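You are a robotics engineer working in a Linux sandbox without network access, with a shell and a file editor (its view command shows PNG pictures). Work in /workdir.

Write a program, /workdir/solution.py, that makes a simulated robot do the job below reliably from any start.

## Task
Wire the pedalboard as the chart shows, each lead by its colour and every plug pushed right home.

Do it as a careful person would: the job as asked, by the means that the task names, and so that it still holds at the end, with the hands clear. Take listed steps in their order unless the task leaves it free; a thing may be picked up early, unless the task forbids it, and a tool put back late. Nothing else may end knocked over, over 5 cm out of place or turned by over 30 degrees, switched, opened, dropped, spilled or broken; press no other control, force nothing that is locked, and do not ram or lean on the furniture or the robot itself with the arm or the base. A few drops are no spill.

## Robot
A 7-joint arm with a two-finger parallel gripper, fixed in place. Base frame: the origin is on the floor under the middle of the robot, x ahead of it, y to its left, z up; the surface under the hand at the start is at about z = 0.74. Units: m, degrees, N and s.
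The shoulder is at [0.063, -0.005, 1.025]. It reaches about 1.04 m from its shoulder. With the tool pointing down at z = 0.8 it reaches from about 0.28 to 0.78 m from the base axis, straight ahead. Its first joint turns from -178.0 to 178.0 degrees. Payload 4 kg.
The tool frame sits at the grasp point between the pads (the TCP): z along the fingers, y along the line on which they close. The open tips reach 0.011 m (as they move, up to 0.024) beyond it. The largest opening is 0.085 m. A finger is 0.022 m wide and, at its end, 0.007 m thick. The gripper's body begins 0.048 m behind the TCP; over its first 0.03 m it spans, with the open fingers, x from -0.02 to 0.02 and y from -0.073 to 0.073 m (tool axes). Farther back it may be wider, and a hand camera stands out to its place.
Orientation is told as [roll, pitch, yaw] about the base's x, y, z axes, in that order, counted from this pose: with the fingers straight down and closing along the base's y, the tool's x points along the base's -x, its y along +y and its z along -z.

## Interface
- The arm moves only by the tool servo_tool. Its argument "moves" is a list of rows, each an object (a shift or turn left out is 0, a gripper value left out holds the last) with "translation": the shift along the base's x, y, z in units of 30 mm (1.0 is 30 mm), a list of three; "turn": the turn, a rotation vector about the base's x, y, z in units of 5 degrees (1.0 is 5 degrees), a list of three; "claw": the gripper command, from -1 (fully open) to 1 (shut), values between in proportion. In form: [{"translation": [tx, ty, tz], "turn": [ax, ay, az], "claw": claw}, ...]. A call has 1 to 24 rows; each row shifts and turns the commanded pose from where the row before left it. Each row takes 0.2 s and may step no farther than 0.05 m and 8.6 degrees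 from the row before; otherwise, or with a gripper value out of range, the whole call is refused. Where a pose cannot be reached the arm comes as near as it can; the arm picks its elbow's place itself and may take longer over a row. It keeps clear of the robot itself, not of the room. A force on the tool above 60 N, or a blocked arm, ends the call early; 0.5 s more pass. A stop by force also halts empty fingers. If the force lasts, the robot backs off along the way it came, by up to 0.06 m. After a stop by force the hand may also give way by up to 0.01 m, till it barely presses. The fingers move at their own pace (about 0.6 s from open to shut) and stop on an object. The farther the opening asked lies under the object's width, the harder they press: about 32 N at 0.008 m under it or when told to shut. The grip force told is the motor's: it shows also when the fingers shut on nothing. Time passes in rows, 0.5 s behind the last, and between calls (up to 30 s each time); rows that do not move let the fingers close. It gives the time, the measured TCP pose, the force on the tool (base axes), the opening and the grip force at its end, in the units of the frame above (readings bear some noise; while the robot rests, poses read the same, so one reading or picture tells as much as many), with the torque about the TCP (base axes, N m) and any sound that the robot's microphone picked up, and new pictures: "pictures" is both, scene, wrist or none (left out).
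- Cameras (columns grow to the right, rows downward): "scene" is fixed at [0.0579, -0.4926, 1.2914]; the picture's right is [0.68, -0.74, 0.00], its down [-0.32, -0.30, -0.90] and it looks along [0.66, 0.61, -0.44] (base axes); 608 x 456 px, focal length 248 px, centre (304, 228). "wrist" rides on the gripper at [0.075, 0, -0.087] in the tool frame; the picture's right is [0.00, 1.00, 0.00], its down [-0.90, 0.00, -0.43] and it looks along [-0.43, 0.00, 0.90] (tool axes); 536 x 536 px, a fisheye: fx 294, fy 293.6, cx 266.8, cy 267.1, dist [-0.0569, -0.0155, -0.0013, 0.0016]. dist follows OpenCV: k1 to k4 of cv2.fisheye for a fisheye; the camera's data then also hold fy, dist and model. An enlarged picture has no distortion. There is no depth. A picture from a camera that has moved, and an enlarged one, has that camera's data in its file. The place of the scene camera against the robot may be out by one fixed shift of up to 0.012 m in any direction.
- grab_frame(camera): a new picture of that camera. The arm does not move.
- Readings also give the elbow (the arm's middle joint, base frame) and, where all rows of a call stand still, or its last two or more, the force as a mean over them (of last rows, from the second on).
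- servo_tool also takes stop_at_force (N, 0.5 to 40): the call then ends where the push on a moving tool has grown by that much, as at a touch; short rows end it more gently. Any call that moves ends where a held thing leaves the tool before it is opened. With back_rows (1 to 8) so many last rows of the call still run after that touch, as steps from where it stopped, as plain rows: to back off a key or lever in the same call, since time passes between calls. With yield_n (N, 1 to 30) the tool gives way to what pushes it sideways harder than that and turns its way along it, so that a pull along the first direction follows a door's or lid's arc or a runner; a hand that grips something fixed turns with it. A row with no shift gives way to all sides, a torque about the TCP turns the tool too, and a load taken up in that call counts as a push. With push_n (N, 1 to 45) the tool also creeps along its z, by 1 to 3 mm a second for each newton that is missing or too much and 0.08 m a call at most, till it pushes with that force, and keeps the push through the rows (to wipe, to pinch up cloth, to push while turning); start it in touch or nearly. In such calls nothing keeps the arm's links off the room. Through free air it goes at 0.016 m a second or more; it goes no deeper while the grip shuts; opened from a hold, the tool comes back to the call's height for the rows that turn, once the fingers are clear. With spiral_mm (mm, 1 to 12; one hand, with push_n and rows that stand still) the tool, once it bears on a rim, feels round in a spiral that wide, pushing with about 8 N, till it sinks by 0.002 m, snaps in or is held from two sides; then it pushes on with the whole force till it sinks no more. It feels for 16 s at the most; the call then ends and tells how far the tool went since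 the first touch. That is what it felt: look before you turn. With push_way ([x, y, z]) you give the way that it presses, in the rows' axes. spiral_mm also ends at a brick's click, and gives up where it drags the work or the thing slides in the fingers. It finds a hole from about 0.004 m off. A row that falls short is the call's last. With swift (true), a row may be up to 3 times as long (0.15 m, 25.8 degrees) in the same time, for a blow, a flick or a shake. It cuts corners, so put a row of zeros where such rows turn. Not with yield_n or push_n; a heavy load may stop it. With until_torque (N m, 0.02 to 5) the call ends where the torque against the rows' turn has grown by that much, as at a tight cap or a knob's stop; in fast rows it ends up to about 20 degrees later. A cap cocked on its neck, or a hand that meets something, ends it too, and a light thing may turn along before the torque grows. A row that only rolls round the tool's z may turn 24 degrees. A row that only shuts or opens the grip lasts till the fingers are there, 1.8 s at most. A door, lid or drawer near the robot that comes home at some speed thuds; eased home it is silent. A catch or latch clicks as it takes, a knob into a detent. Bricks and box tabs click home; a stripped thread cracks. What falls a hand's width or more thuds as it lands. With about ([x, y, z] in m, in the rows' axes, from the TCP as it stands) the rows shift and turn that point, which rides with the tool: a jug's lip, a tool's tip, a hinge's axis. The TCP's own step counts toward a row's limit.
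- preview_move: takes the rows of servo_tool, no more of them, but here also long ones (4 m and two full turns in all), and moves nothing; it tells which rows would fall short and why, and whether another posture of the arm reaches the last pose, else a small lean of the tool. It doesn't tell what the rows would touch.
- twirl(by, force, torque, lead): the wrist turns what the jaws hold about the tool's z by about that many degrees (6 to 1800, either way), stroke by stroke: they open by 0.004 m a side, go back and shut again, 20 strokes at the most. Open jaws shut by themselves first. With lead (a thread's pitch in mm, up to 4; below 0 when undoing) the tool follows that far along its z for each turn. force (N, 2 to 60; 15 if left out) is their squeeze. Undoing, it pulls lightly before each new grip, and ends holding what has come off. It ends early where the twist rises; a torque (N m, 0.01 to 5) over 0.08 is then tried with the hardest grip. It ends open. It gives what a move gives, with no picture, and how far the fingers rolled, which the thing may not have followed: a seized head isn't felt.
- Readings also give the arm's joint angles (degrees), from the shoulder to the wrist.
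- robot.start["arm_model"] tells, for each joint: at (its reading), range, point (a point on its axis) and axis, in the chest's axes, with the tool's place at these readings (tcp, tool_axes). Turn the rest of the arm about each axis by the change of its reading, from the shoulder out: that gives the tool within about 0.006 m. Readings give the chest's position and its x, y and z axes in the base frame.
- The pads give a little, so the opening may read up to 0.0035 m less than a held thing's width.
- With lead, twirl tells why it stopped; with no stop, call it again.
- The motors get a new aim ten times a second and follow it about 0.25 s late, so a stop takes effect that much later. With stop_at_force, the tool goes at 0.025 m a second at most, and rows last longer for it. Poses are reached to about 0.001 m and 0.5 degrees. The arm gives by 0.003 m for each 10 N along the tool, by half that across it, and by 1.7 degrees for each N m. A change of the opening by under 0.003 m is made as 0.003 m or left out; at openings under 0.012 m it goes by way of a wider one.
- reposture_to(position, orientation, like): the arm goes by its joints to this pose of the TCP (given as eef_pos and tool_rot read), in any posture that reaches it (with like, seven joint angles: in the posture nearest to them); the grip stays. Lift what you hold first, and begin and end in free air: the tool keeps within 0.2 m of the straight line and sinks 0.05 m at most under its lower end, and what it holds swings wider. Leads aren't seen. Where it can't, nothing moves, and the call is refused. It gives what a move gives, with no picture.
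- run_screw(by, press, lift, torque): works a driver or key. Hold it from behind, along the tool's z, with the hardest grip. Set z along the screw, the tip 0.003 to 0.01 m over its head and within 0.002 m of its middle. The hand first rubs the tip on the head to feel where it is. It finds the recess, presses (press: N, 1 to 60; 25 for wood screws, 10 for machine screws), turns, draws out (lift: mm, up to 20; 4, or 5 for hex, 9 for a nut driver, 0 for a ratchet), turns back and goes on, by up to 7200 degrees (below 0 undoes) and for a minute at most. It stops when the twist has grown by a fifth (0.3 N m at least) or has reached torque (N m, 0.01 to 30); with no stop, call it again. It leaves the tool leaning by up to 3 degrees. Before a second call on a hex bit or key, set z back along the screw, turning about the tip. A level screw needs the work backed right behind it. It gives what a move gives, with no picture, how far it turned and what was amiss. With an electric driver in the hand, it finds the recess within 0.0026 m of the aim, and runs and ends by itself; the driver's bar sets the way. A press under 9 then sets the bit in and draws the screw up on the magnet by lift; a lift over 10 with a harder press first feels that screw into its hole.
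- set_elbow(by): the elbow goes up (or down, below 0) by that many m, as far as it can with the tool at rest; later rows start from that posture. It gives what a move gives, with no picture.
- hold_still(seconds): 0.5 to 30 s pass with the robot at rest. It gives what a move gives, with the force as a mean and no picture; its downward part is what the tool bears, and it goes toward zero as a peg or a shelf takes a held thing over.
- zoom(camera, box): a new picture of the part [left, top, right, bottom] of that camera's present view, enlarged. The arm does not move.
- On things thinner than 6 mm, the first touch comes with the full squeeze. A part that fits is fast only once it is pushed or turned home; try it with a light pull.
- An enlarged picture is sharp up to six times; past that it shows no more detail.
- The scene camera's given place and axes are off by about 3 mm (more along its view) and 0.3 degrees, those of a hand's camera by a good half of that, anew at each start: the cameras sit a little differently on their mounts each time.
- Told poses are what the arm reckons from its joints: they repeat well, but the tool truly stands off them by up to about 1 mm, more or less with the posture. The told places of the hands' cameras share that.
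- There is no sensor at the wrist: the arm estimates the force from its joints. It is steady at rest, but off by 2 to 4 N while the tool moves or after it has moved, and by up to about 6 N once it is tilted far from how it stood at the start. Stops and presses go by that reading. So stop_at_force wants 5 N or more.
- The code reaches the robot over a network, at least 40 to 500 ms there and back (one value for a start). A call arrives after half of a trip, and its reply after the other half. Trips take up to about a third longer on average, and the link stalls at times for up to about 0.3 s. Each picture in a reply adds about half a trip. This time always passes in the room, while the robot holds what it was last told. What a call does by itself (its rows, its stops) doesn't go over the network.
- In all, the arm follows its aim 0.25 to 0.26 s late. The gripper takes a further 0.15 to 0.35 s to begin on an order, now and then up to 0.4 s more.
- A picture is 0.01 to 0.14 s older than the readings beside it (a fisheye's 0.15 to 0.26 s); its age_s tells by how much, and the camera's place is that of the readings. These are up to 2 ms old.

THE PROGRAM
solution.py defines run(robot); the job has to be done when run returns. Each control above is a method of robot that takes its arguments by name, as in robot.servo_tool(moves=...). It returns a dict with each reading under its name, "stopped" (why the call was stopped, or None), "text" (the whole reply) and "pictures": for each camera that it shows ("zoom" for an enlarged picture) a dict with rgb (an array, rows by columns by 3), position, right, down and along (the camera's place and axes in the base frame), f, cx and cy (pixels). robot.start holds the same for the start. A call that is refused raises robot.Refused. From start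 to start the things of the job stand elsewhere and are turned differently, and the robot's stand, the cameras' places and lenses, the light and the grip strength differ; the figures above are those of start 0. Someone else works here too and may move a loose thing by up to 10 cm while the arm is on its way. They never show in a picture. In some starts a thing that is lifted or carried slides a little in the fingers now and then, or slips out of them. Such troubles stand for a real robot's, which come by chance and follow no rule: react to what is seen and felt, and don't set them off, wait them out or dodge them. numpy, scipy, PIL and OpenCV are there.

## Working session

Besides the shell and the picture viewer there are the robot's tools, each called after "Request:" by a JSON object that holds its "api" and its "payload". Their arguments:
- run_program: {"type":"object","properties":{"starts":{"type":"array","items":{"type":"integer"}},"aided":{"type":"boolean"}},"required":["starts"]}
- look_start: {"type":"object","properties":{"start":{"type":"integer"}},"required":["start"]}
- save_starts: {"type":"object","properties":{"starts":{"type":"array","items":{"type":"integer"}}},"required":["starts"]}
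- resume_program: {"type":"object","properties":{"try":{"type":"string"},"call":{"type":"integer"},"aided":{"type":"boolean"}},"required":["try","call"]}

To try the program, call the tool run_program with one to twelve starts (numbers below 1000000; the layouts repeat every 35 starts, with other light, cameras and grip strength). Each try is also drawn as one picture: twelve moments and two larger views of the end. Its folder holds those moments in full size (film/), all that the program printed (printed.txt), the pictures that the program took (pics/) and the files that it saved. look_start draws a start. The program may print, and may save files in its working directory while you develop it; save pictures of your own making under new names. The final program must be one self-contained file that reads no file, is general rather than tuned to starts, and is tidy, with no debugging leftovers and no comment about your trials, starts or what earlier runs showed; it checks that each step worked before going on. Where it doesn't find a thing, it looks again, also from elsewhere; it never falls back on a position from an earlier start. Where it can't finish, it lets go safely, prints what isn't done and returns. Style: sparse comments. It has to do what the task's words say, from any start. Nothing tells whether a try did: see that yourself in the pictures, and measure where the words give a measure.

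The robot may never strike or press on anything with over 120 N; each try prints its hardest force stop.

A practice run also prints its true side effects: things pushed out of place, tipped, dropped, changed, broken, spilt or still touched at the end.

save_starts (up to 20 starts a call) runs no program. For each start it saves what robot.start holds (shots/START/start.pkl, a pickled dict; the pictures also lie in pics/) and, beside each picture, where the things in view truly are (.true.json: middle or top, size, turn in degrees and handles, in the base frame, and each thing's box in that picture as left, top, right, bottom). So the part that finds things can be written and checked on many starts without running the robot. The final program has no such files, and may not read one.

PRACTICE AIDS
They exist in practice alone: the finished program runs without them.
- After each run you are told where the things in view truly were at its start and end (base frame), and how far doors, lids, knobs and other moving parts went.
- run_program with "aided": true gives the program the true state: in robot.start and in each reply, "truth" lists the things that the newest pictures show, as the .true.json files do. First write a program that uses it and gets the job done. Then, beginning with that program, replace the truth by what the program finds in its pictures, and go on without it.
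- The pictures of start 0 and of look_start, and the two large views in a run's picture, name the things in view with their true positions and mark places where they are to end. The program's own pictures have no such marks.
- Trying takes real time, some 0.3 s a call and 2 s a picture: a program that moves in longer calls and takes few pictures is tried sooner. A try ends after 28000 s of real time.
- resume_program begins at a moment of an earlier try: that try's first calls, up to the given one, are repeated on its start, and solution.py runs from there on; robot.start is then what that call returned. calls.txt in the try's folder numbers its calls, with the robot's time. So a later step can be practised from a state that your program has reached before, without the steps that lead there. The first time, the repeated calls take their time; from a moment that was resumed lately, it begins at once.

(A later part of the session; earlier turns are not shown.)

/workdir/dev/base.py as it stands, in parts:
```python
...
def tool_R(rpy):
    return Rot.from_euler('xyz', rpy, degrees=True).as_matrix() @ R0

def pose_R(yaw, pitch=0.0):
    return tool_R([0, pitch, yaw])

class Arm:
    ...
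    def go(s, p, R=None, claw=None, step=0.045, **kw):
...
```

```bash
cd /workdir/runs/003_start0; ls . pics film; cat calls.txt; head -30 printed.txt
```

```text
.:
calls.txt
film
film.png
pics
printed.txt
solution.py

film:
00_0s.png
01_0s.png
02_6s.png
03_6s.png
04_6s.png
05_12s.png
06_12s.png
07_14s.png
08_14s.png
09_14s.png
10_15s.png
11_15s.png

pics:
000_scene.json
000_scene.png
000_wrist.json
000_wrist.png
001_zoom.json
001_zoom.png
002_wrist.json
002_wrist.png
003_scene.json
003_scene.png
003_wrist.json
003_wrist.png
004_wrist.json
004_wrist.png
008_scene.json
008_scene.png
008_wrist.json
008_wrist.png
009_zoom.json
009_zoom.png
1 0.2 s zoom
2 2.2 s servo_tool
3 5.8 s servo_tool
4 7.3 s servo_tool
5 8.9 s servo_tool
6 12.0 s servo_tool
7 13.7 s servo_tool
8 14.4 s zoom
5.37 times; it has an f, cx and cy of its own {'position': array([ 0.0579, -0.4926,  1.2914]), 'right': array([ 0.6775, -0.7355,  0.    ]), 'down': array([-0.3212, -0.2959, -0.8996]), 'along': array([ 0.6616,  0.6095, -0.4367]), 'f': 1328.0, 'cx': 245.0, 'cy': 338.0, 'age_s': 0.031} (456, 608, 3)
time: 2.2
eef_pos: [0.5201, 0.1695, 0.9494]
tool_rot: [0.1, 0.2, 0.0]
force: [1.3, 0.6, -1.7]
ft_torque: [-0.17, 0.21, 0.12]
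grip_width: 0.0852
grasp_force: 0.1
joint angles: [15.2, 29.7, -7.5, 85.4, 3.9, 65.3, 156.7]
elbow: [0.262, 0.0489, 1.3908]
joints allow a turn about the tool's z of: [360.0, -60.0]
chest position: [-0.0001, 0.0001, 1.0247]
chest axes: [[1.0, 0.0, 0.0], [0.0, 1.0, 0.0], [0.0, 0.0, 1.0]]
time: 5.8
eef_pos: [0.5197, 0.17, 0.9497]
tool_rot: [0.2, -0.3, 72.6]
force: [0.5, -0.7, 0.9]
ft_torque: [-0.13, 0.01, 0.17]
grip_width: 0.0852
grasp_force: 0.0
joint angles: [-12.1, 79.4, -117.1, 84.5, 80.8, 117.4, 175.3]
elbow: [0.46, -0.101, 1.1082]
out of reach, approached as far as the arm can: row 10 (row 10: joint 6, 7 at its end (1 is at the shoulder); short by 0.001 m and 6.0 degrees)
joints allow a turn about the tool's z of: [360.0, 0.0]
chest position: [-0.0001, 0.0001, 1.0247]
chest axes: [[1.0, 0.0, 0.0], [0.0, 1.0, 0.0], [0.0, 0.0, 1.0]]
time: 7.3
eef_pos: [0.5179, 0.1704, 0.9498]
tool_rot: [0.1, -0.2, 73.1]
force: [-0.7, -0.2, -0.1]
```

View /workdir/runs/003_start0/pics/001_zoom.png

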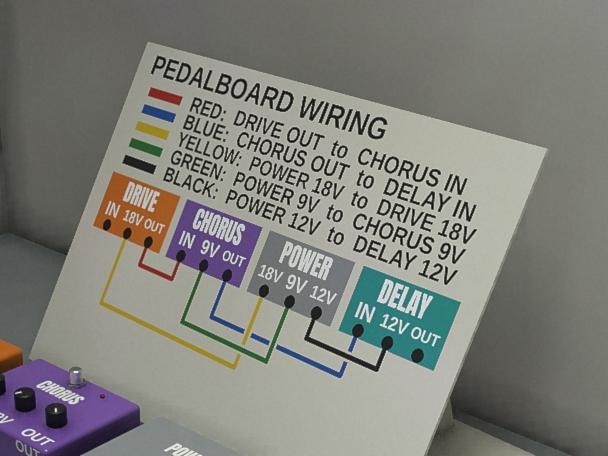

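View /workdir/runs/003_start0/pics/008_wrist.png

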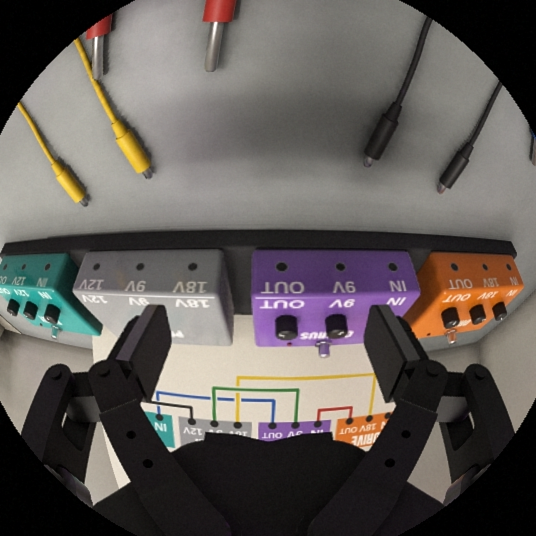

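View /workdir/runs/003_start0/pics/009_zoom.png

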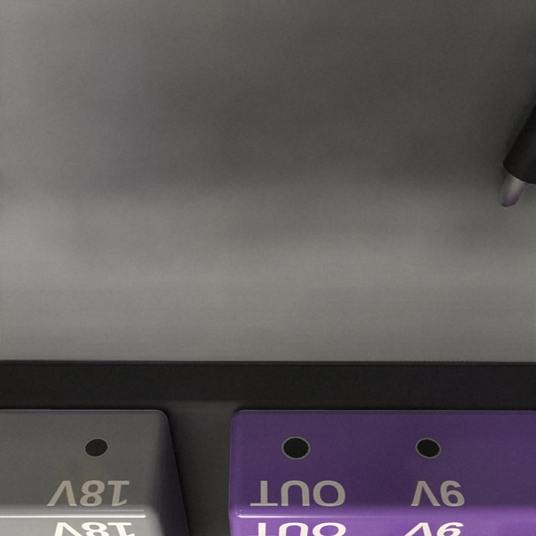

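View /workdir/runs/003_start0/pics/002_wrist.png

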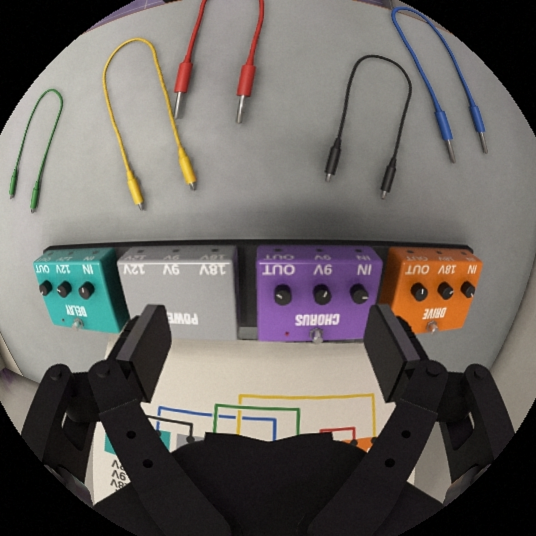

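```bash
cd /workdir; cat > dev/cam.py <<'E'
import numpy as np, cv2, json, pickle
class Cam:
    def __init__(s, d):
        s.rgb = d.get('rgb')
        s.pos = np.array(d['position'], float)
        M = np.array([d['right'], d['down'], d['along']], float)
        u, _, vt = np.linalg.svd(M); s.M = u @ vt
        s.fx = d['f']; s.fy = d.get('fy', d['f']); s.cx = d['cx']; s.cy = d['cy']
        s.k = np.array(d['dist'], float) if d.get('model') == 'fisheye' else None
        s.d = d
    def project(s, P):
        q = (np.asarray(P, float) - s.pos) @ s.M.T
        if s.k is None:
            z = np.where(q[..., 2] > 1e-6, q[..., 2], 1e-6)
            a, b = q[..., 0] / z, q[..., 1] / z
        else:
            r = np.hypot(q[..., 0], q[..., 1]) + 1e-12
            t = np.arctan2(r, q[..., 2]); t2 = np.minimum(t, 1.35) ** 2
            td = t * (1 + t2 * (s.k[0] + t2 * (s.k[1] + t2 * (s.k[2] + t2 * s.k[3]))))
            a, b = td * q[..., 0] / r, td * q[..., 1] / r
        return np.stack([s.fx * a + s.cx, s.fy * b + s.cy], -1)
    def ray(s, uv):
        uv = np.asarray(uv, float)
        a, b = (uv[..., 0] - s.cx) / s.fx, (uv[..., 1] - s.cy) / s.fy
        if s.k is None:
            q = np.stack([a, b, np.ones_like(a)], -1)
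        else:
            td = np.hypot(a, b) + 1e-12; t = td.copy()
            for _ in range(8):
                t2 = t * t
                t = td / (1 + t2 * (s.k[0] + t2 * (s.k[1] + t2 * (s.k[2] + t2 * s.k[3]))))
            q = np.stack([np.sin(t) * a / td, np.sin(t) * b / td, np.cos(t)], -1)
        q = q / np.linalg.norm(q, axis=-1, keepdims=True)
        return q @ s.M
    def on_z(s, uv, z):
        d = s.ray(uv); return s.pos + d * ((z - s.pos[2]) / d[..., 2])[..., None]
    def sample(s, P):
        uv = s.project(P).astype(np.float32)
        return cv2.remap(s.rgb, uv[..., 0], uv[..., 1], cv2.INTER_LINEAR)
def load(path):
    d = json.load(open(path + '.json')); d['rgb'] = cv2.imread(path + '.png')[..., ::-1].copy()
    return Cam(d)
def save(path, im): cv2.imwrite(path, np.ascontiguousarray(im[..., ::-1]))
def tile(ims, n):
    h = max(i.shape[0] for i in ims); w = max(i.shape[1] for i in ims)
    M = np.zeros((h * -(-len(ims) // n), w * n, 3), np.uint8)
    for k, i in enumerate(ims): M[k // n * h:k // n * h + i.shape[0], k % n * w:k % n * w + i.shape[1]] = i
    return M
E
cd dev; python3 - <<'E'
from cam import *
ims=[]
xs=np.arange(1.0,-0.1,-0.004); ys=np.arange(0.9,-0.5,-0.004)
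X,Y=np.meshgrid(xs,ys,indexing='ij')
for i in range(35):
    c=load(f'../shots/{i}/pics/000_scene')
    im=c.sample(np.stack([X,Y,np.full_like(X,0.78)],-1))
    cv2.putText(im,str(i),(5,20),0,0.7,(255,255,0),2)
    cv2.circle(im,(int(0.9/0.004),int(1.0/0.004)),3,(255,0,0),-1)
    ims.append(im)
save('../pics/top35.png',tile(ims,6))
E
```

```text
(no output)
```

View /workdir/pics/top35.png

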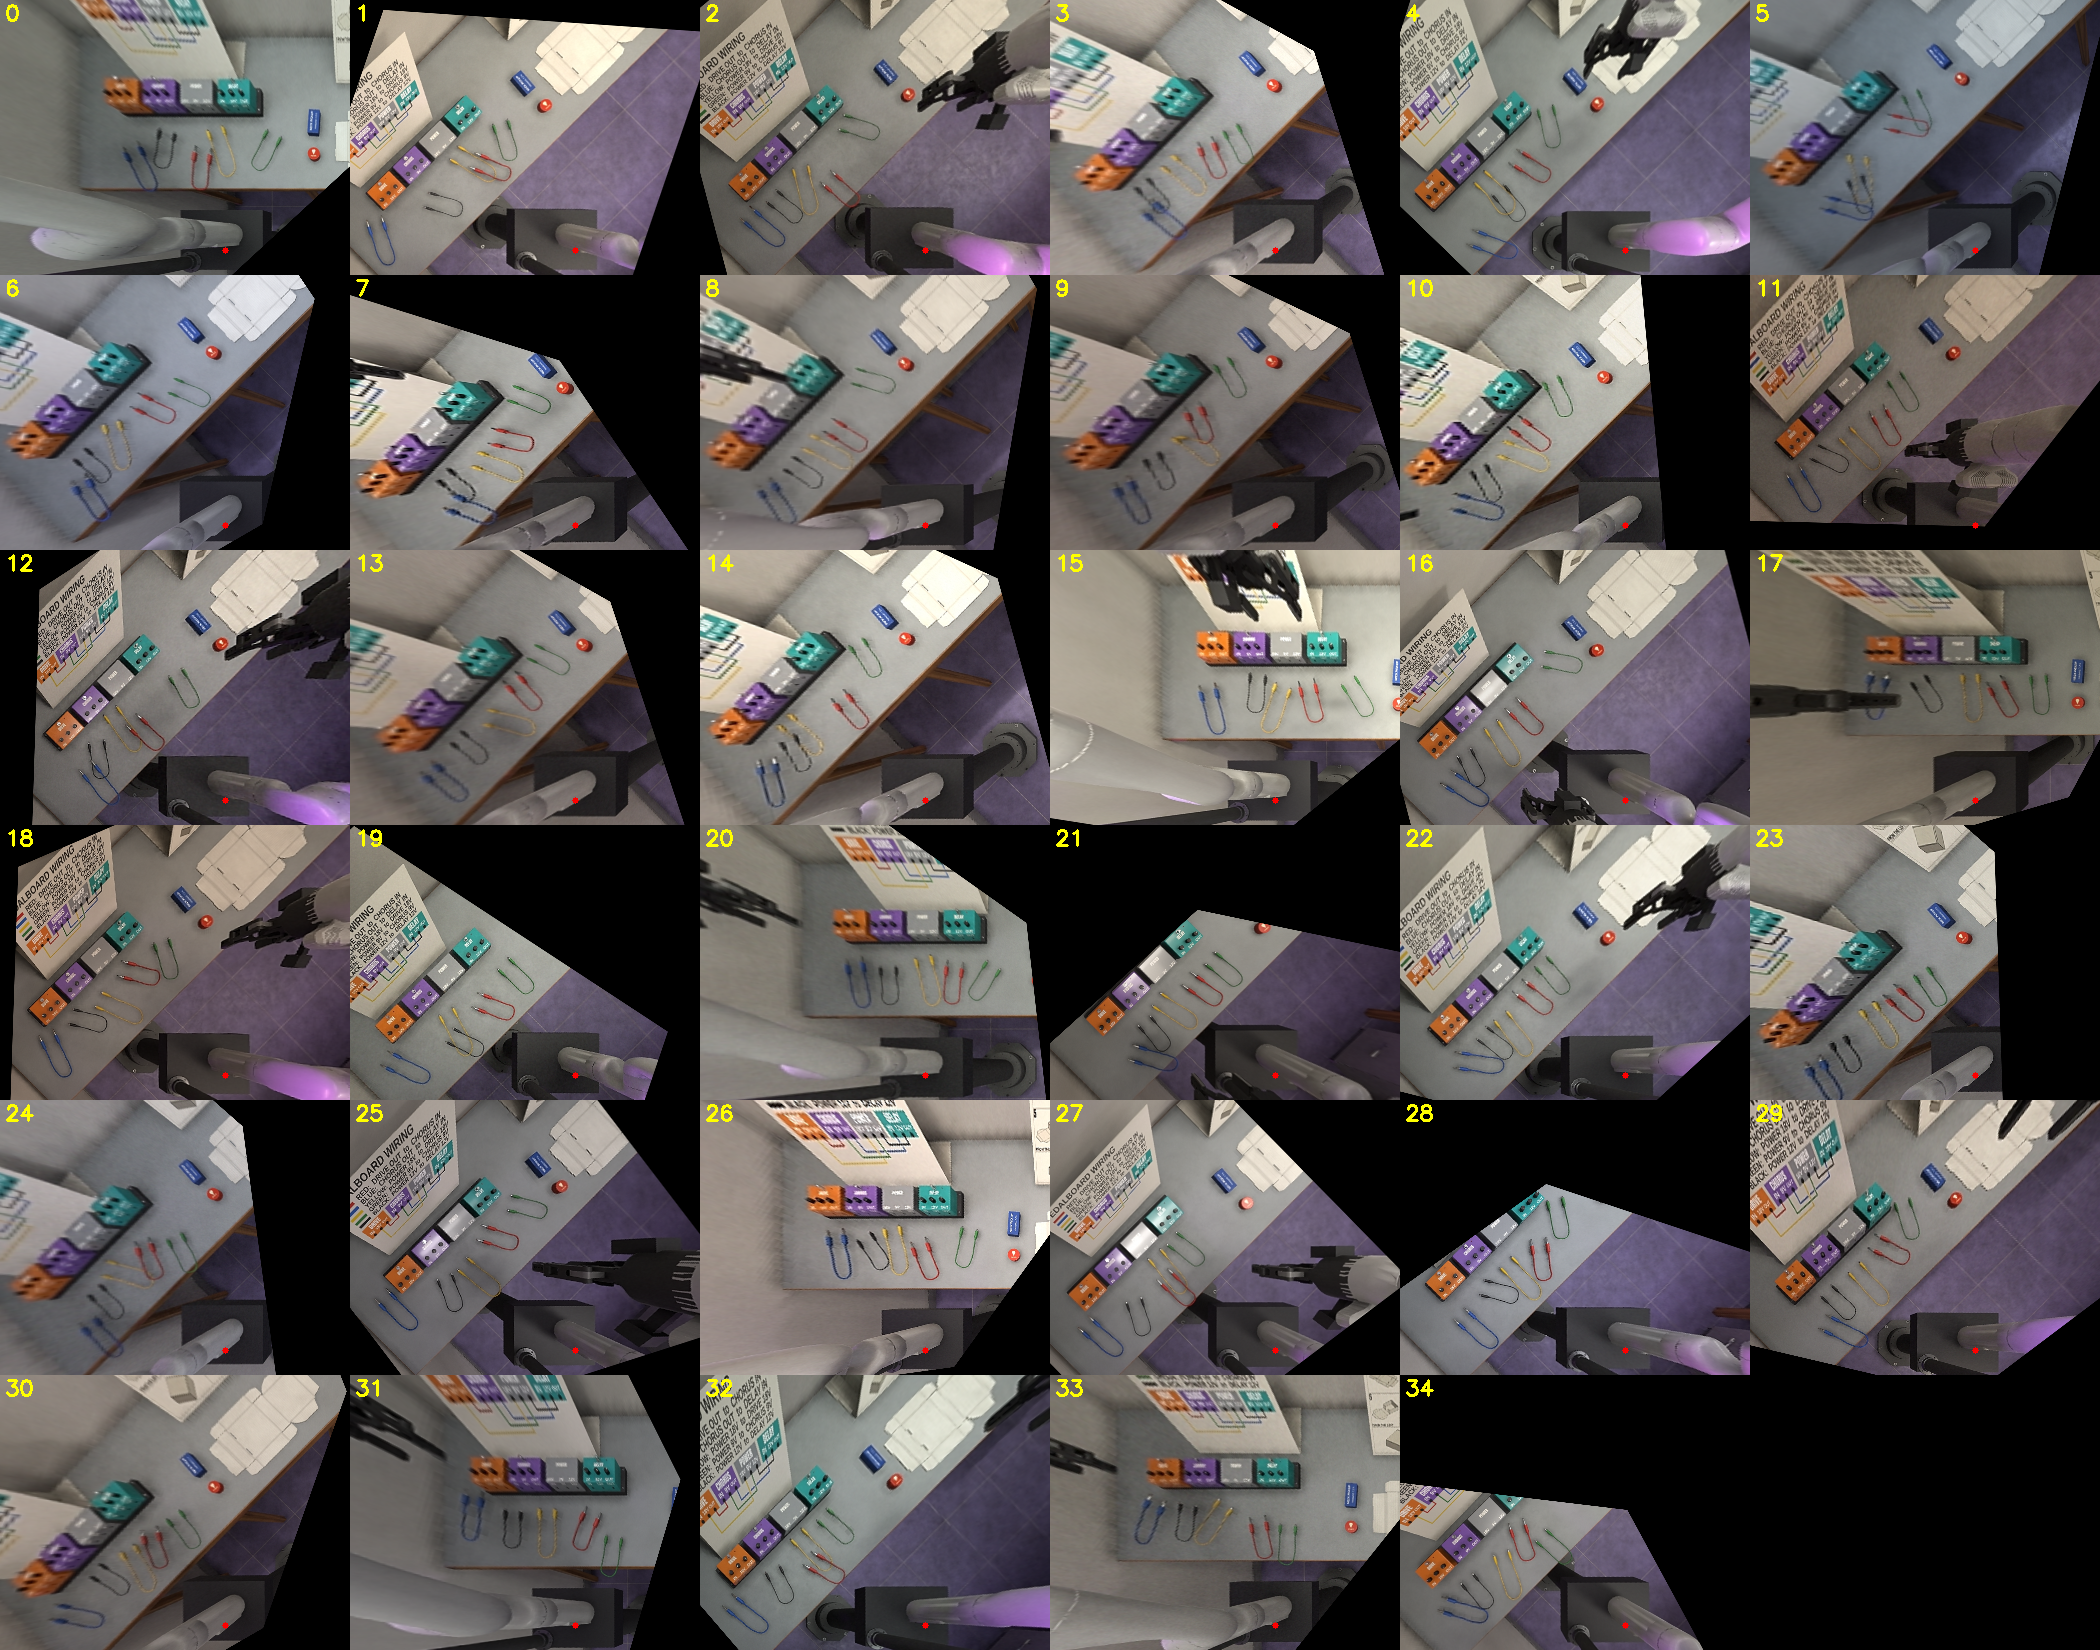

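```bash
cd /workdir; cat dev/base.py > solution.py; cat >> solution.py <<'E'

def show(tag, r):
    print(tag, r['time'], r['eef_pos'], r['tool_rot'], r['joint angles'], r['elbow'], r['stopped'], [l for l in r['text'].split('\n') if 'reach' in l])

def run(robot):
    a = Arm(robot)
    r = robot.reposture_to(position=[0.45,0.15,1.0], orientation=[0,0,0], like=[30,25,-30,85,-160,-75,-30]); print(r['text'])
    a.p = np.array(r['eef_pos']); a.R = tool_R(r['tool_rot'])
    for p,yaw in [([0.45,0.15,0.9],0),([0.5,0.42,0.88],0),([0.5,0.42,0.88],80),([0.5,0.42,0.88],-80),([0.5,-0.12,0.88],0),([0.5,-0.12,0.88],90),([0.35,-0.12,0.88],150),([0.35,0.15,0.88],0),([0.35,0.15,0.88],-150),([0.5,0.15,0.88],0)]:
        show((p,yaw), a.go(p, pose_R(yaw)))
    for y in [0.40,0.25,0.10,-0.05]:
        r = a.go([0.50,y,0.82], pose_R(0,-25), pictures='wrist'); show(y, r)
        robot.zoom(camera='wrist', box=[117,160,417,460])
    r = a.go([0.40,0.15,0.80], pose_R(0,0), claw=0.7, pictures='both'); show('plug', r)
    robot.zoom(camera='wrist', box=[167,160,367,360])
    r = a.go([0.485,0.298,0.80], pose_R(-13,0), pictures='wrist'); show('plug', r)
    robot.zoom(camera='wrist', box=[197,190,337,330])
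    c = r['pictures']['wrist']
    robot.zoom(camera='scene', box=[170,190,290,280])
E
```

```text
(no output)
```

Request:
{"api": "run_program", "payload": {"starts": [0]}}

```text
start 0: the program ran to its end; ended at 65 s after 24 calls; force stops 0; side effects: none; picture: runs/004_start0/film.png
truly, at the start (base frame, m): red patch lead middle [0.295, 0.131, 0.744]; red jack plug middle [0.394, 0.148, 0.747], turned -99.0 degrees; red jack plug middle [0.384, 0.085, 0.747], turned -99.0 degrees; blue patch lead middle [0.302, 0.358, 0.743]; blue jack plug middle [0.391, 0.431, 0.747], turned -67.0 degrees; blue jack plug middle [0.416, 0.372, 0.747], turned -67.0 degrees; yellow power lead middle [0.378, 0.028, 0.742]; yellow power plug middle [0.475, 0.089, 0.745], turned -74.0 degrees; yellow power plug middle [0.493, 0.028, 0.745], turned -74.0 degrees; green power lead middle [0.384, -0.13, 0.743]; green power plug middle [0.48, -0.145, 0.745], turned -118.0 degrees; green power plug middle [0.451, -0.202, 0.745], turned -118.0 degrees; black power lead middle [0.389, 0.286, 0.743]; black power plug middle [0.481, 0.298, 0.745], turned -103.0 degrees; black power plug middle [0.467, 0.235, 0.745], turned -103.0 degrees; wiring chart middle [0.785, 0.155, 0.873], turned -94.0 degrees
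truly, at the end (base frame, m): red patch lead middle [0.295, 0.131, 0.744]; red jack plug middle [0.394, 0.148, 0.747], turned -99.0 degrees; red jack plug middle [0.384, 0.085, 0.747], turned -99.0 degrees; blue patch lead middle [0.302, 0.358, 0.743]; blue jack plug middle [0.391, 0.431, 0.747], turned -67.0 degrees; blue jack plug middle [0.416, 0.372, 0.747], turned -67.0 degrees; yellow power lead middle [0.378, 0.028, 0.742]; yellow power plug middle [0.475, 0.089, 0.745], turned -74.0 degrees; yellow power plug middle [0.493, 0.028, 0.745], turned -74.0 degrees; green power lead middle [0.384, -0.13, 0.743]; green power plug middle [0.48, -0.145, 0.745], turned -118.0 degrees; green power plug middle [0.451, -0.202, 0.745], turned -118.0 degrees; black power lead middle [0.389, 0.286, 0.743]; black power plug middle [0.481, 0.298, 0.745], turned -103.0 degrees; black power plug middle [0.467, 0.235, 0.745], turned -103.0 degrees; wiring chart middle [0.785, 0.155, 0.873], turned -94.0 degrees
], [0.0, 0.0, 1.0]]
([0.45, 0.15, 0.9], 0) 14.1 [0.4503, 0.1499, 0.8995] [0.0, 0.3, -0.2] [0.1, 28.0, -29.4, 103.6, -163.5, -53.0, -36.9] [0.2549, -0.0061, 1.3978] None []
([0.5, 0.42, 0.88], 0) 16.3 [0.5002, 0.42, 0.8796] [-0.2, 0.4, -0.2] [31.0, 52.3, -29.0, 61.3, -156.4, -72.2, -57.7] [0.347, 0.1649, 1.285] None []
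([0.5, 0.42, 0.88], 80) 19.4 [0.4997, 0.4195, 0.88] [0.6, -0.5, 80.1] [24.4, 56.1, -46.0, 61.9, -142.7, -75.4, 15.0] [0.3788, 0.1369, 1.2629] None []
([0.5, 0.42, 0.88], -80) 24.5 [0.4999, 0.4202, 0.8802] [-0.3, -0.1, -79.7] [31.9, 51.6, -26.7, 61.6, -158.3, -71.6, -136.3] [0.342, 0.1679, 1.288] None []
([0.5, -0.12, 0.88], 0) 27.9 [0.4996, -0.1218, 0.8799] [0.2, 0.2, -0.2] [-47.4, 41.4, -51.8, 97.4, -143.4, -60.0, -17.0] [0.2399, -0.207, 1.3439] None []
([0.5, -0.12, 0.88], 90) 31.2 [0.4998, -0.1187, 0.8804] [-0.3, -0.3, 90.1] [-55.0, 53.2, -73.3, 97.7, -126.4, -71.7, 59.0] [0.2431, -0.279, 1.2818] None []
([0.35, -0.12, 0.88], 150) 33.8 [0.3498, -0.1202, 0.8799] [-0.2, 0.2, 150.1] [-75.6, 56.1, -94.2, 123.4, -120.9, -75.0, 105.1] [0.134, -0.338, 1.2649] None []
([0.35, 0.15, 0.88], 0) 38.4 [0.3507, 0.1496, 0.8807] [0.0, 0.0, -0.1] [-9.7, 24.2, -48.1, 121.3, -154.4, -45.0, -54.6] [0.2239, -0.0361, 1.411] None []
([0.35, 0.15, 0.88], -150) 43.1 [0.3516, 0.149, 0.8804] [0.1, -0.1, -143.5] [18.5, 17.4, -10.7, 122.0, -174.9, -41.1, -175.9] [0.1797, 0.0341, 1.427] None ['out of reach, approached as far as the arm can: row 19 (row 19: joint 5, 7 at its end (1 is at the shoulder); short by 0.001 m and 7.0 degrees)']
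([0.5, 0.15, 0.88], 0) 47.6 [0.4995, 0.1503, 0.8801] [0.2, -0.1, 0.2] [-10.5, 40.2, -47.3, 96.3, -146.4, -58.6, -48.0] [0.322, -0.056, 1.3492] None []
0.4 49.7 [0.4986, 0.3994, 0.8196] [-0.5, -24.9, 0.1] [36.7, 47.1, -26.2, 92.3, -119.0, -45.5, -98.3] [0.309, 0.1779, 1.313] None []
0.25 52.2 [0.5002, 0.2506, 0.8205] [0.2, -24.9, -0.1] [24.3, 36.5, -20.3, 114.5, -108.3, -28.6, -103.2] [0.289, 0.097, 1.3639] None []
0.1 54.8 [0.5005, 0.1003, 0.82] [-0.1, -25.1, 0.0] [9.1, 30.2, -11.6, 128.2, -81.2, -13.6, -114.1] [0.269, 0.028, 1.389] None []
-0.05 57.3 [0.5007, -0.0503, 0.8203] [0.0, -25.1, 0.0] [-23.4, 30.3, -18.4, 130.1, -52.1, -6.6, -117.5] [0.2511, -0.0891, 1.3889] None []
plug 60.5 [0.3993, 0.1506, 0.8002] [-0.2, -0.1, -0.2] [53.8, 36.5, 42.2, 120.7, -40.3, 37.7, -164.1] [0.2159, 0.2009, 1.3601] None []
plug 63.7 [0.4847, 0.2983, 0.7991] [0.1, 0.0, -12.8] [73.9, 75.4, 88.5, 91.6, -75.5, 88.2, -175.5] [0.185, 0.3888, 1.1249] None []
```

```bash
cd /workdir/dev; ls ../runs/004_start0/pics/*.png | xargs -n1 basename | tr '\n' ' '; python3 - <<'E'
from cam import *
import glob
f=sorted(glob.glob('../runs/004_start0/pics/*zoom.png'))
ims=[load(x[:-4]).rgb for x in f]
save('../pics/a.png',tile(ims[:4],2))
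w=sorted(glob.glob('../runs/004_start0/pics/*wrist.png'))
save('../pics/b.png',tile([load(w[-2][:-4]).rgb]+ims[4:],2))
E
```

```text
000_scene.png 000_wrist.png 018_wrist.png 019_zoom.png 020_wrist.png 021_zoom.png 023_wrist.png 024_zoom.png 025_wrist.png 026_zoom.png 028_scene.png 028_wrist.png 029_zoom.png 030_wrist.png 031_zoom.png 032_zoom.png 
```

View /workdir/pics/a.png

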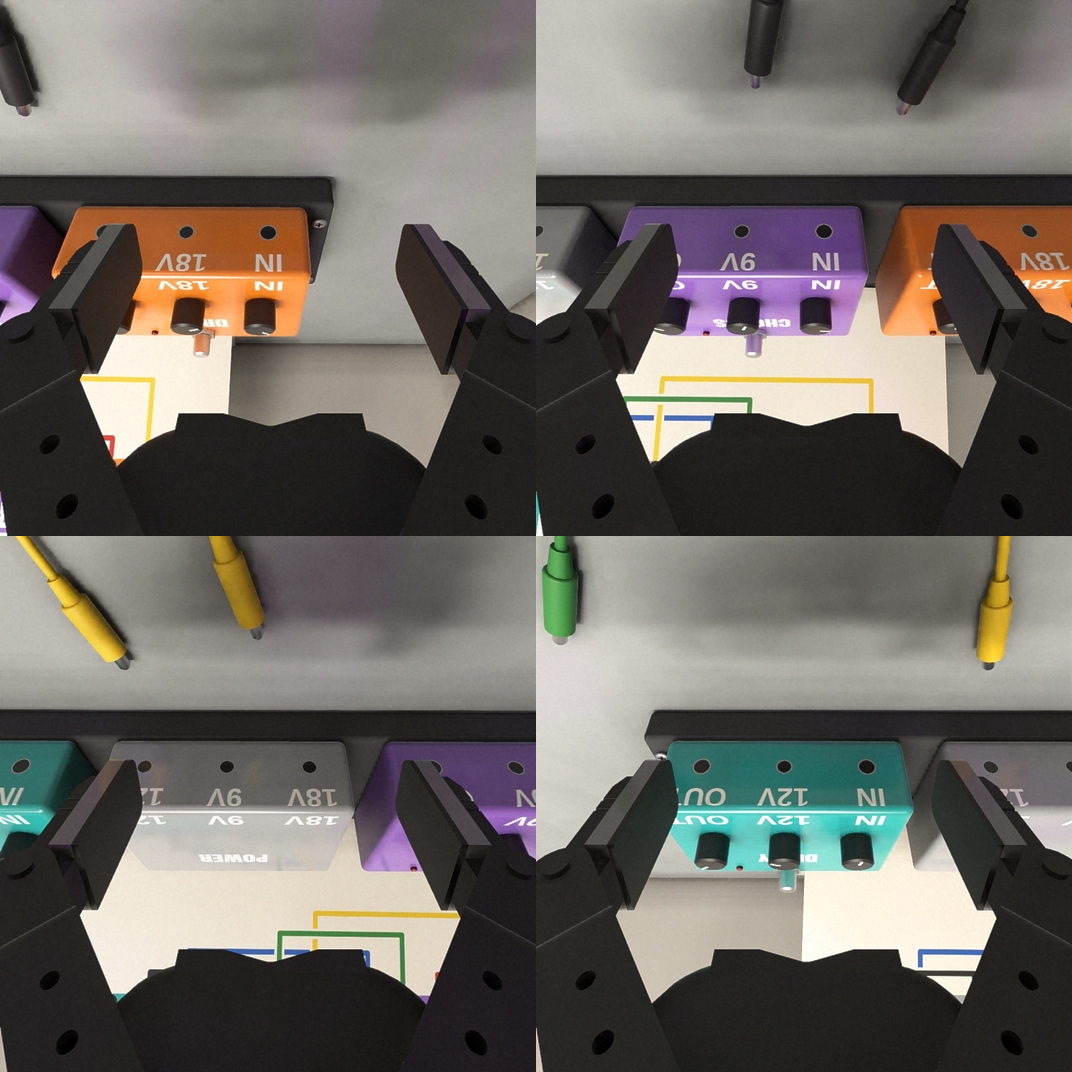

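View /workdir/pics/b.png

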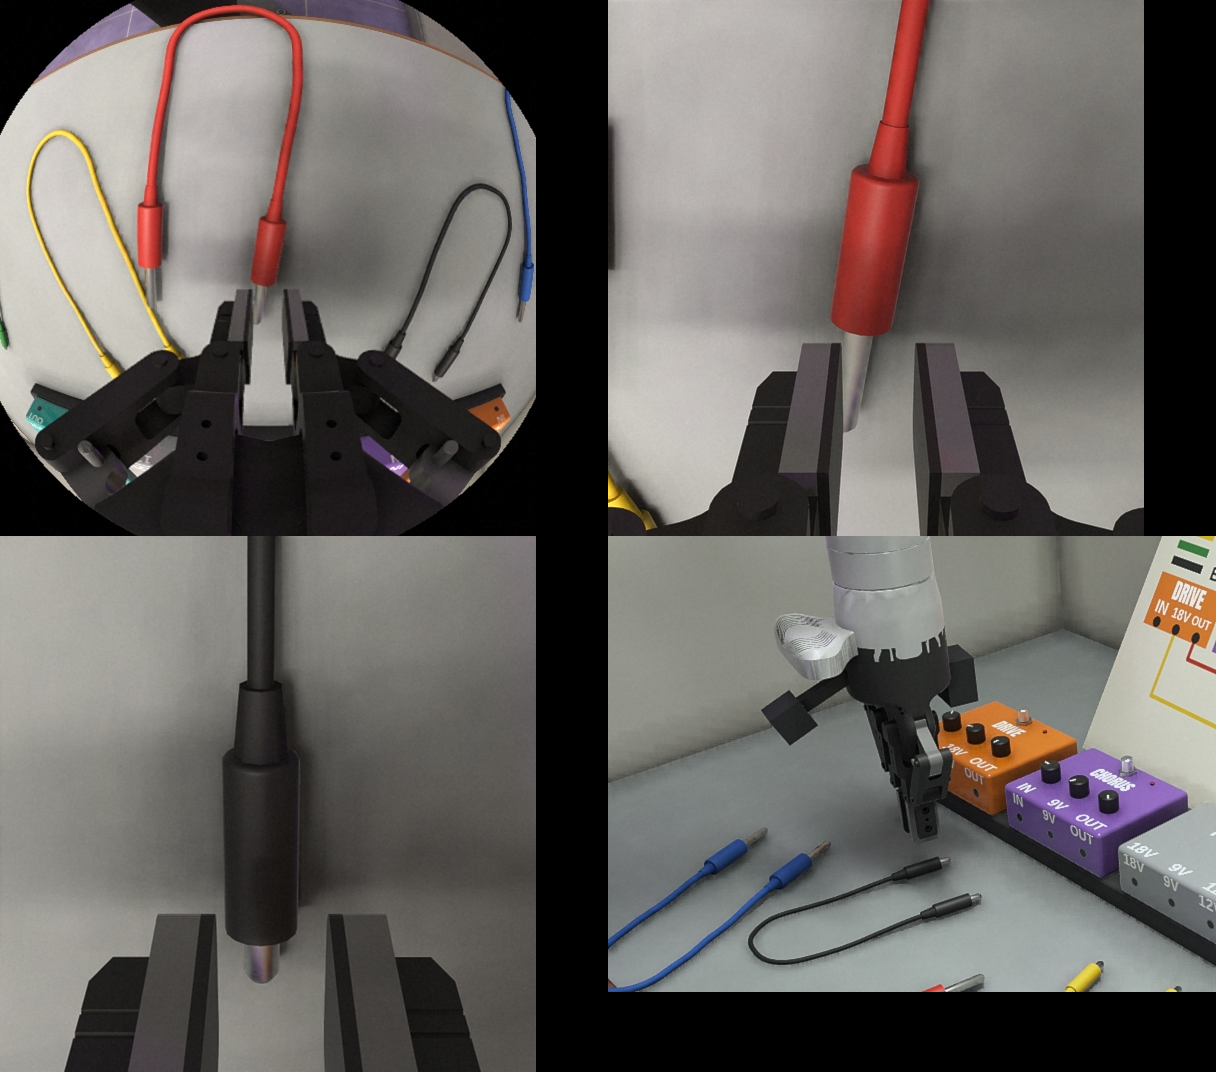

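```bash
cd /workdir/dev; python3 - <<'E'
from cam import *
import glob
np.set_printoptions(precision=4,suppress=True)
def tri(obs):
    A=np.zeros((3,3));b=np.zeros(3)
    for c,uv in obs:
        d=c.ray(uv);P=np.eye(3)-np.outer(d,d);A+=P;b+=P@c.pos
    X=np.linalg.solve(A,b)
    return X,[np.round(c.project(X)-uv,1) for c,uv in obs]
def ref(c,uv,r=12):
    g=c.rgb.max(2).astype(float);u,v=map(int,uv)
    w=g[v-r:v+r+1,u-r:u+r+1];t=(w[r,r]+np.median(w))/2
    n,l=cv2.connectedComponents((w<t).astype(np.uint8));m=l==l[r,r]
    yy,xx=np.nonzero(m);return np.array([u-r+xx.mean(),v-r+yy.mean()])
R='../runs/004_start0/pics/'
z=[load(R+n) for n in ['019_zoom','021_zoom','024_zoom','026_zoom']]
z9=load('../runs/003_start0/pics/009_zoom')
def o(c,uv,r=12): return (c,ref(c,uv,r))
print('drive18',tri([o(z[0],(186,232)),o(z[1],(1029-536,231))]))
print('chorus9',tri([o(z[1],(741-536,231)),o(z9,(428,448),18)]))
print('chorusout',tri([o(z[2],(515,766-536)),o(z9,(296,447),18)]))
print('p18',tri([o(z[2],(309,766-536)),o(z9,(96,447),18)]))
print('p12',tri([o(z[2],(145,766-536),8),o(z[3],(991-536,766-536))]))
print('delin',tri([o(z[2],(21,766-536)),o(z[3],(866-536,766-536))]))
for c in z: print(c.pos,c.fx,c.cx,c.cy)
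E
```

```text
drive18 (array([0.5478, 0.3592, 0.7775]), [array([-0. ,  0.3]), array([-0. , -0.3])])
chorus9 (array([0.5484, 0.2194, 0.777 ]), [array([-0. , -0.1]), array([0. , 0.2])])
chorusout (array([0.4948, 0.1759, 0.8118]), [array([-0.8,  8.4]), array([  1.8, -12.8])])
p18 (array([0.5483, 0.1192, 0.777 ]), [array([ 0. , -0.2]), array([-0.1,  0.3])])
p12 (array([0.5473, 0.0394, 0.7777]), [array([-0. ,  0.4]), array([-0. , -0.4])])
delin (array([ 0.5474, -0.0204,  0.7776]), [array([-0. ,  0.3]), array([-0. , -0.3])])
[0.3935 0.3993 0.8682] 362.2 267.4 174.3
[0.3951 0.2494 0.8687] 362.2 267.4 174.3
[0.395  0.0993 0.8677] 362.2 267.4 174.3
[ 0.3951 -0.0505  0.868 ] 362.2 267.4 174.3
```

```bash
cd /workdir/dev; python3 - <<'E'
from cam import *
R='../runs/004_start0/pics/'
def grid(c,o,eu,ev,w,h,s):
    U,V=np.meshgrid(np.arange(0,w,s),np.arange(0,h,s))
    im=c.sample(np.array(o)+U[...,None]*np.array(eu)+V[...,None]*np.array(ev))
    im=cv2.convertScaleAbs(im,alpha=1.4)
    for k in np.arange(0,w,0.01): cv2.line(im,(int(round(k/s)),0),(int(round(k/s)),8),(255,255,0),1)
    for k in np.arange(0,h,0.01): cv2.line(im,(0,int(round(k/s))),(8,int(round(k/s))),(255,255,0),1)
    return im
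a=grid(load(R+'026_zoom'),[0.548,0.02,0.82],[0,-1,0],[0,0,-1],0.17,0.09,0.0002)
t=np.radians(-9);e=np.array([np.cos(t),np.sin(t),0]);n=np.array([-e[1],e[0],0])
b=grid(load(R+'029_zoom'),np.array([0.394,0.148,0.747])-0.05*e+0.02*n,e,-n,0.1,0.04,0.0002)
t=np.radians(-13);e=np.array([np.cos(t),np.sin(t),0]);n=np.array([-e[1],e[0],0])
c=grid(load(R+'031_zoom'),np.array([0.481,0.298,0.7455])-0.04*e+0.02*n,e,-n,0.07,0.04,0.0002)
save('../pics/a.png',np.vstack([a,np.hstack([b,c])[:,:a.shape[1]]]))
print(a.shape,b.shape,c.shape)
E
```

```text
(450, 850, 3) (200, 500, 3) (200, 350, 3)
```

View /workdir/pics/a.png

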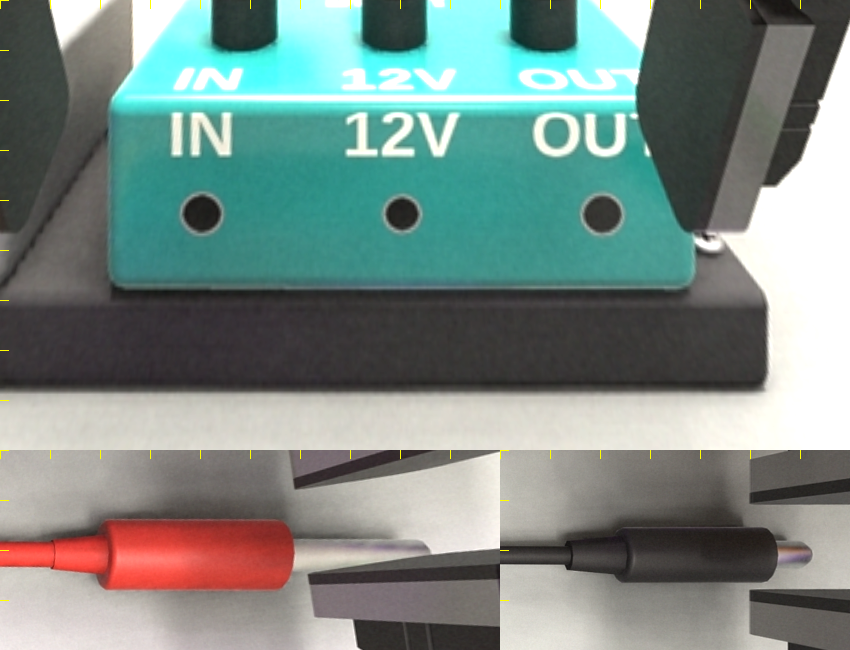

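```bash
cd /workdir; cat > dev/base.py <<'E'
import numpy as np, cv2, pickle, time
from scipy.spatial.transform import Rotation as Rot
np.set_printoptions(precision=4, suppress=True)
R0 = np.diag([-1.0, 1.0, -1.0])

def tool_R(rpy):
    return Rot.from_euler('xyz', rpy, degrees=True).as_matrix() @ R0

def pose_R(yaw, pitch=0.0):
    return tool_R([0, pitch, yaw])

def claw(w): return float(np.clip(1 - 2 * w / 0.085, -1, 1))

class Arm:
    def __init__(s, robot):
        s.robot = robot
        s.last = robot.start
        s.sync()
    def sync(s):
        s.p = np.array(s.last['eef_pos'], float)
        s.R = tool_R(s.last['tool_rot'])
    def rows(s, p, R, step=0.045, turn=8.0):
        d = np.asarray(p) - s.p
        w = Rot.from_matrix(R @ s.R.T).as_rotvec(degrees=True)
        n = int(max(1, np.ceil(np.linalg.norm(d) / step), np.ceil(np.linalg.norm(w) / turn)))
        return [{'translation': (d / n / 0.03).tolist(), 'turn': (w / n / 5).tolist()} for _ in range(n)]
    def go(s, p, R=None, claw=None, step=0.045, still=0, **kw):
        R = s.R if R is None else R
        rows = s.rows(p, R, step) + [{} for _ in range(still)]
        if claw is not None:
            rows[0]['claw'] = claw
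        while rows:
            part, rows = rows[:24], rows[24:]
            k = dict(kw)
            if rows: k.pop('pictures', None)
            s.last = s.robot.servo_tool(moves=part, **k)
            if s.last['stopped']: break
        s.p = np.array(p, float); s.R = R
        if s.last['stopped'] or 'push_n' in kw: s.sync()
        return s.last
    def grip(s, c, **kw):
        s.last = s.robot.servo_tool(moves=[{'claw': c}], **kw); return s.last

STD = ('time', 'eef_pos', 'tool_rot', 'force:', 'ft_torque', 'grip_width', 'grasp_force', 'joint', 'elbow', 'chest')
def show(tag, r):
    print(tag, r['time'], r['eef_pos'], r['tool_rot'], 'F', r['force'], 'T', r['ft_torque'], r['grip_width'], r['grasp_force'], r['stopped'], [l for l in r['text'].split('\n') if not l.startswith(STD)])
def truth(r, name):
    for t in r.get('truth', []):
        if name in t['name']: print('   ', t['name'], t['centre'], t.get('yaw'), t.get('tilt'), t.get('foot_top_z'))
E
cat dev/base.py > solution.py; cat >> solution.py <<'E'

def run(robot):
    a = Arm(robot)
    a.last = robot.reposture_to(position=[0.42,0.15,1.0], orientation=[0,0,0], like=[30,25,-30,85,-160,-75,-30]); a.sync()
    yaw=-9; e=np.array([np.cos(np.radians(yaw)),np.sin(np.radians(yaw)),0])
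    g=np.array([0.394,0.148,0.7655])-0.011*e
    show('above',a.go(g+[0,0,0.04],pose_R(yaw),claw=claw(0.028),still=2))
    show('down',a.go(g,step=0.01,still=2))
    show('grip',a.grip(1,pictures='wrist'))
    robot.zoom(camera='wrist', box=[167,220,367,420])
    r=a.go(g+[0,0,0.06],step=0.02,still=2,pictures='wrist'); show('lift',r); truth(r,'red')
    robot.zoom(camera='wrist', box=[167,220,367,420])
    dz=0.777-0.747
    pre=np.array([0.548-0.048-0.008,0.3192,0.7655+dz])
    show('over',a.go(pre+[-0.02,0,0.03],pose_R(0),step=0.02))
    r=a.go(pre,step=0.01,still=2,pictures='both'); show('pre',r); truth(r,'red')
    robot.zoom(camera='wrist', box=[197,290,337,430])
    for i in range(22):
        r=a.go(a.p+[0.002,0,0],still=2); show(i,r)
        if r['force'][0]<-35: break
    r=a.go(a.p,pictures='both'); truth(r,'red')
    robot.zoom(camera='wrist', box=[167,220,367,420])
    show('open',a.grip(claw(0.024)))
    r=a.go(a.p+[0,0,0.06],step=0.02,still=2,pictures='both'); show('up',r); truth(r,'red')
E
```

```text
(no output)
```

Request:
{"api": "run_program", "payload": {"starts": [0], "aided": true}}

```text
start 0: the program ran to its end; ended at 71 s after 36 calls; force stops 0; side effects: none; picture: runs/005_start0/film.png
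truly, at the start (base frame, m): red patch lead middle [0.295, 0.131, 0.744]; red jack plug middle [0.394, 0.148, 0.747], turned -99.0 degrees; red jack plug middle [0.384, 0.085, 0.747], turned -99.0 degrees; blue patch lead middle [0.302, 0.358, 0.743]; blue jack plug middle [0.391, 0.431, 0.747], turned -67.0 degrees; blue jack plug middle [0.416, 0.372, 0.747], turned -67.0 degrees; yellow power lead middle [0.378, 0.028, 0.742]; yellow power plug middle [0.475, 0.089, 0.745], turned -74.0 degrees; yellow power plug middle [0.493, 0.028, 0.745], turned -74.0 degrees; green power lead middle [0.384, -0.13, 0.743]; green power plug middle [0.48, -0.145, 0.745], turned -118.0 degrees; green power plug middle [0.451, -0.202, 0.745], turned -118.0 degrees; black power lead middle [0.389, 0.286, 0.743]; black power plug middle [0.481, 0.298, 0.745], turned -103.0 degrees; black power plug middle [0.467, 0.235, 0.745], turned -103.0 degrees; wiring chart middle [0.785, 0.155, 0.873], turned -94.0 degrees
truly, at the end (base frame, m): red patch lead middle [0.416, 0.297, 0.757]; red jack plug middle [0.542, 0.32, 0.777], turned -90.0 degrees; red jack plug middle [0.407, 0.174, 0.747], turned -166.0 degrees; blue patch lead middle [0.302, 0.358, 0.743]; blue jack plug middle [0.391, 0.431, 0.747], turned -67.0 degrees; blue jack plug middle [0.416, 0.372, 0.747], turned -67.0 degrees; yellow power lead middle [0.378, 0.028, 0.742]; yellow power plug middle [0.475, 0.089, 0.745], turned -74.0 degrees; yellow power plug middle [0.493, 0.028, 0.745], turned -74.0 degrees; green power lead middle [0.384, -0.13, 0.743]; green power plug middle [0.48, -0.145, 0.745], turned -118.0 degrees; green power plug middle [0.451, -0.202, 0.745], turned -118.0 degrees; black power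 lead middle [0.389, 0.287, 0.743]; black power plug middle [0.481, 0.298, 0.746], turned -103.0 degrees; black power plug middle [0.467, 0.235, 0.746], turned -103.0 degrees; wiring chart middle [0.785, 0.155, 0.873], turned -94.0 degrees
.4 [0.5123, 0.3195, 0.7954] [0.4, -0.1, 0.2] F [0.0, 3.1, -0.4] T [-0.1, -0.06, 0.3] 0.014 31.7 None ['mean force: [-0.24, 2.81, -0.28]']
10 47.9 [0.5128, 0.3194, 0.7954] [0.4, 0.0, 0.3] F [-1.6, 3.5, -0.1] T [-0.09, -0.08, 0.36] 0.014 31.8 None ['mean force: [-1.62, 3.54, 0.02]']
11 49.4 [0.5147, 0.3194, 0.7954] [0.3, 0.0, 0.3] F [-3.4, 2.3, 0.3] T [0.05, -0.12, 0.36] 0.014 31.7 None ['mean force: [-3.38, 2.47, 0.36]']
12 50.9 [0.5152, 0.3197, 0.7956] [0.3, 0.1, 0.3] F [-5.0, 1.7, 1.6] T [0.06, -0.1, 0.21] 0.014 31.7 None ['mean force: [-4.99, 1.9, 1.44]']
13 52.4 [0.5184, 0.3195, 0.7957] [0.3, 0.0, 0.3] F [-1.9, 2.3, -0.3] T [0.02, -0.04, 0.28] 0.014 32.5 None ['mean force: [-2.6, 2.42, 0.32]']
14 53.8 [0.5204, 0.3197, 0.7955] [0.3, 0.0, 0.2] F [-3.9, 1.1, 0.7] T [0.01, -0.29, 0.3] 0.014 32.1 None ['mean force: [-3.68, 1.24, 0.81]']
15 55.3 [0.5213, 0.3197, 0.7958] [0.3, 0.1, 0.2] F [-6.1, 1.6, 1.5] T [-0.11, -0.16, 0.23] 0.014 32.0 None ['mean force: [-5.94, 1.62, 1.65]']
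16 56.8 [0.5219, 0.3197, 0.7957] [0.2, 0.2, 0.2] F [-8.4, 0.5, 2.3] T [0.0, -0.16, 0.18] 0.014 31.6 None ['mean force: [-8.3, 0.54, 2.49]']
17 58.3 [0.5224, 0.3197, 0.7958] [0.2, 0.3, 0.2] F [-10.5, 0.2, 2.9] T [0.0, -0.12, 0.1] 0.014 32.1 None ['mean force: [-10.5, 0.36, 2.79]']
18 59.8 [0.523, 0.3198, 0.7958] [0.1, 0.5, 0.3] F [-12.7, 0.2, 3.6] T [-0.05, -0.12, 0.16] 0.014 31.6 None ['mean force: [-12.89, 0.0, 3.46]']
19 61.2 [0.5235, 0.3198, 0.7958] [0.1, 0.6, 0.3] F [-14.9, -0.5, 4.3] T [-0.03, -0.14, 0.2] 0.014 32.2 None ['mean force: [-14.98, -0.51, 4.27]']
20 62.7 [0.5288, 0.3196, 0.7959] [0.2, 0.4, 0.3] F [-9.4, -0.3, 2.0] T [0.18, 0.04, 0.07] 0.014 31.9 None ['mean force: [-10.38, -0.27, 2.65]']
21 64.2 [0.5307, 0.3197, 0.7956] [0.2, 0.4, 0.3] F [-9.0, 0.6, 2.2] T [0.08, -0.01, 0.2] 0.014 32.3 None ['mean force: [-9.21, 1.14, 2.17]']
    red patch lead [0.416, 0.297, 0.757] None None None
    red jack plug [0.542, 0.32, 0.777] -90.0 90 [0.77, 0.784]
    red jack plug [0.407, 0.174, 0.747] -166.0 90 [0.738, 0.756]
open 68.2 [0.5307, 0.3196, 0.7956] [0.2, 0.4, 0.4] F [-0.1, -0.3, -0.3] T [0.02, -0.07, 0.12] 0.0244 0.0 None ['mean force: [-0.47, 0.11, -0.26]']
up 70.1 [0.5361, 0.3186, 0.8558] [0.3, 0.4, -0.1] F [1.8, 0.1, -0.5] T [0.15, 0.28, 0.09] 0.0244 0.0 None ['mean force: [1.73, 0.27, -0.39]']
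    red patch lead [0.416, 0.297, 0.757] None None None
    red jack plug [0.542, 0.32, 0.777] -90.0 90 [0.77, 0.784]
    red jack plug [0.407, 0.174, 0.747] -166.0 90 [0.739, 0.756]
```

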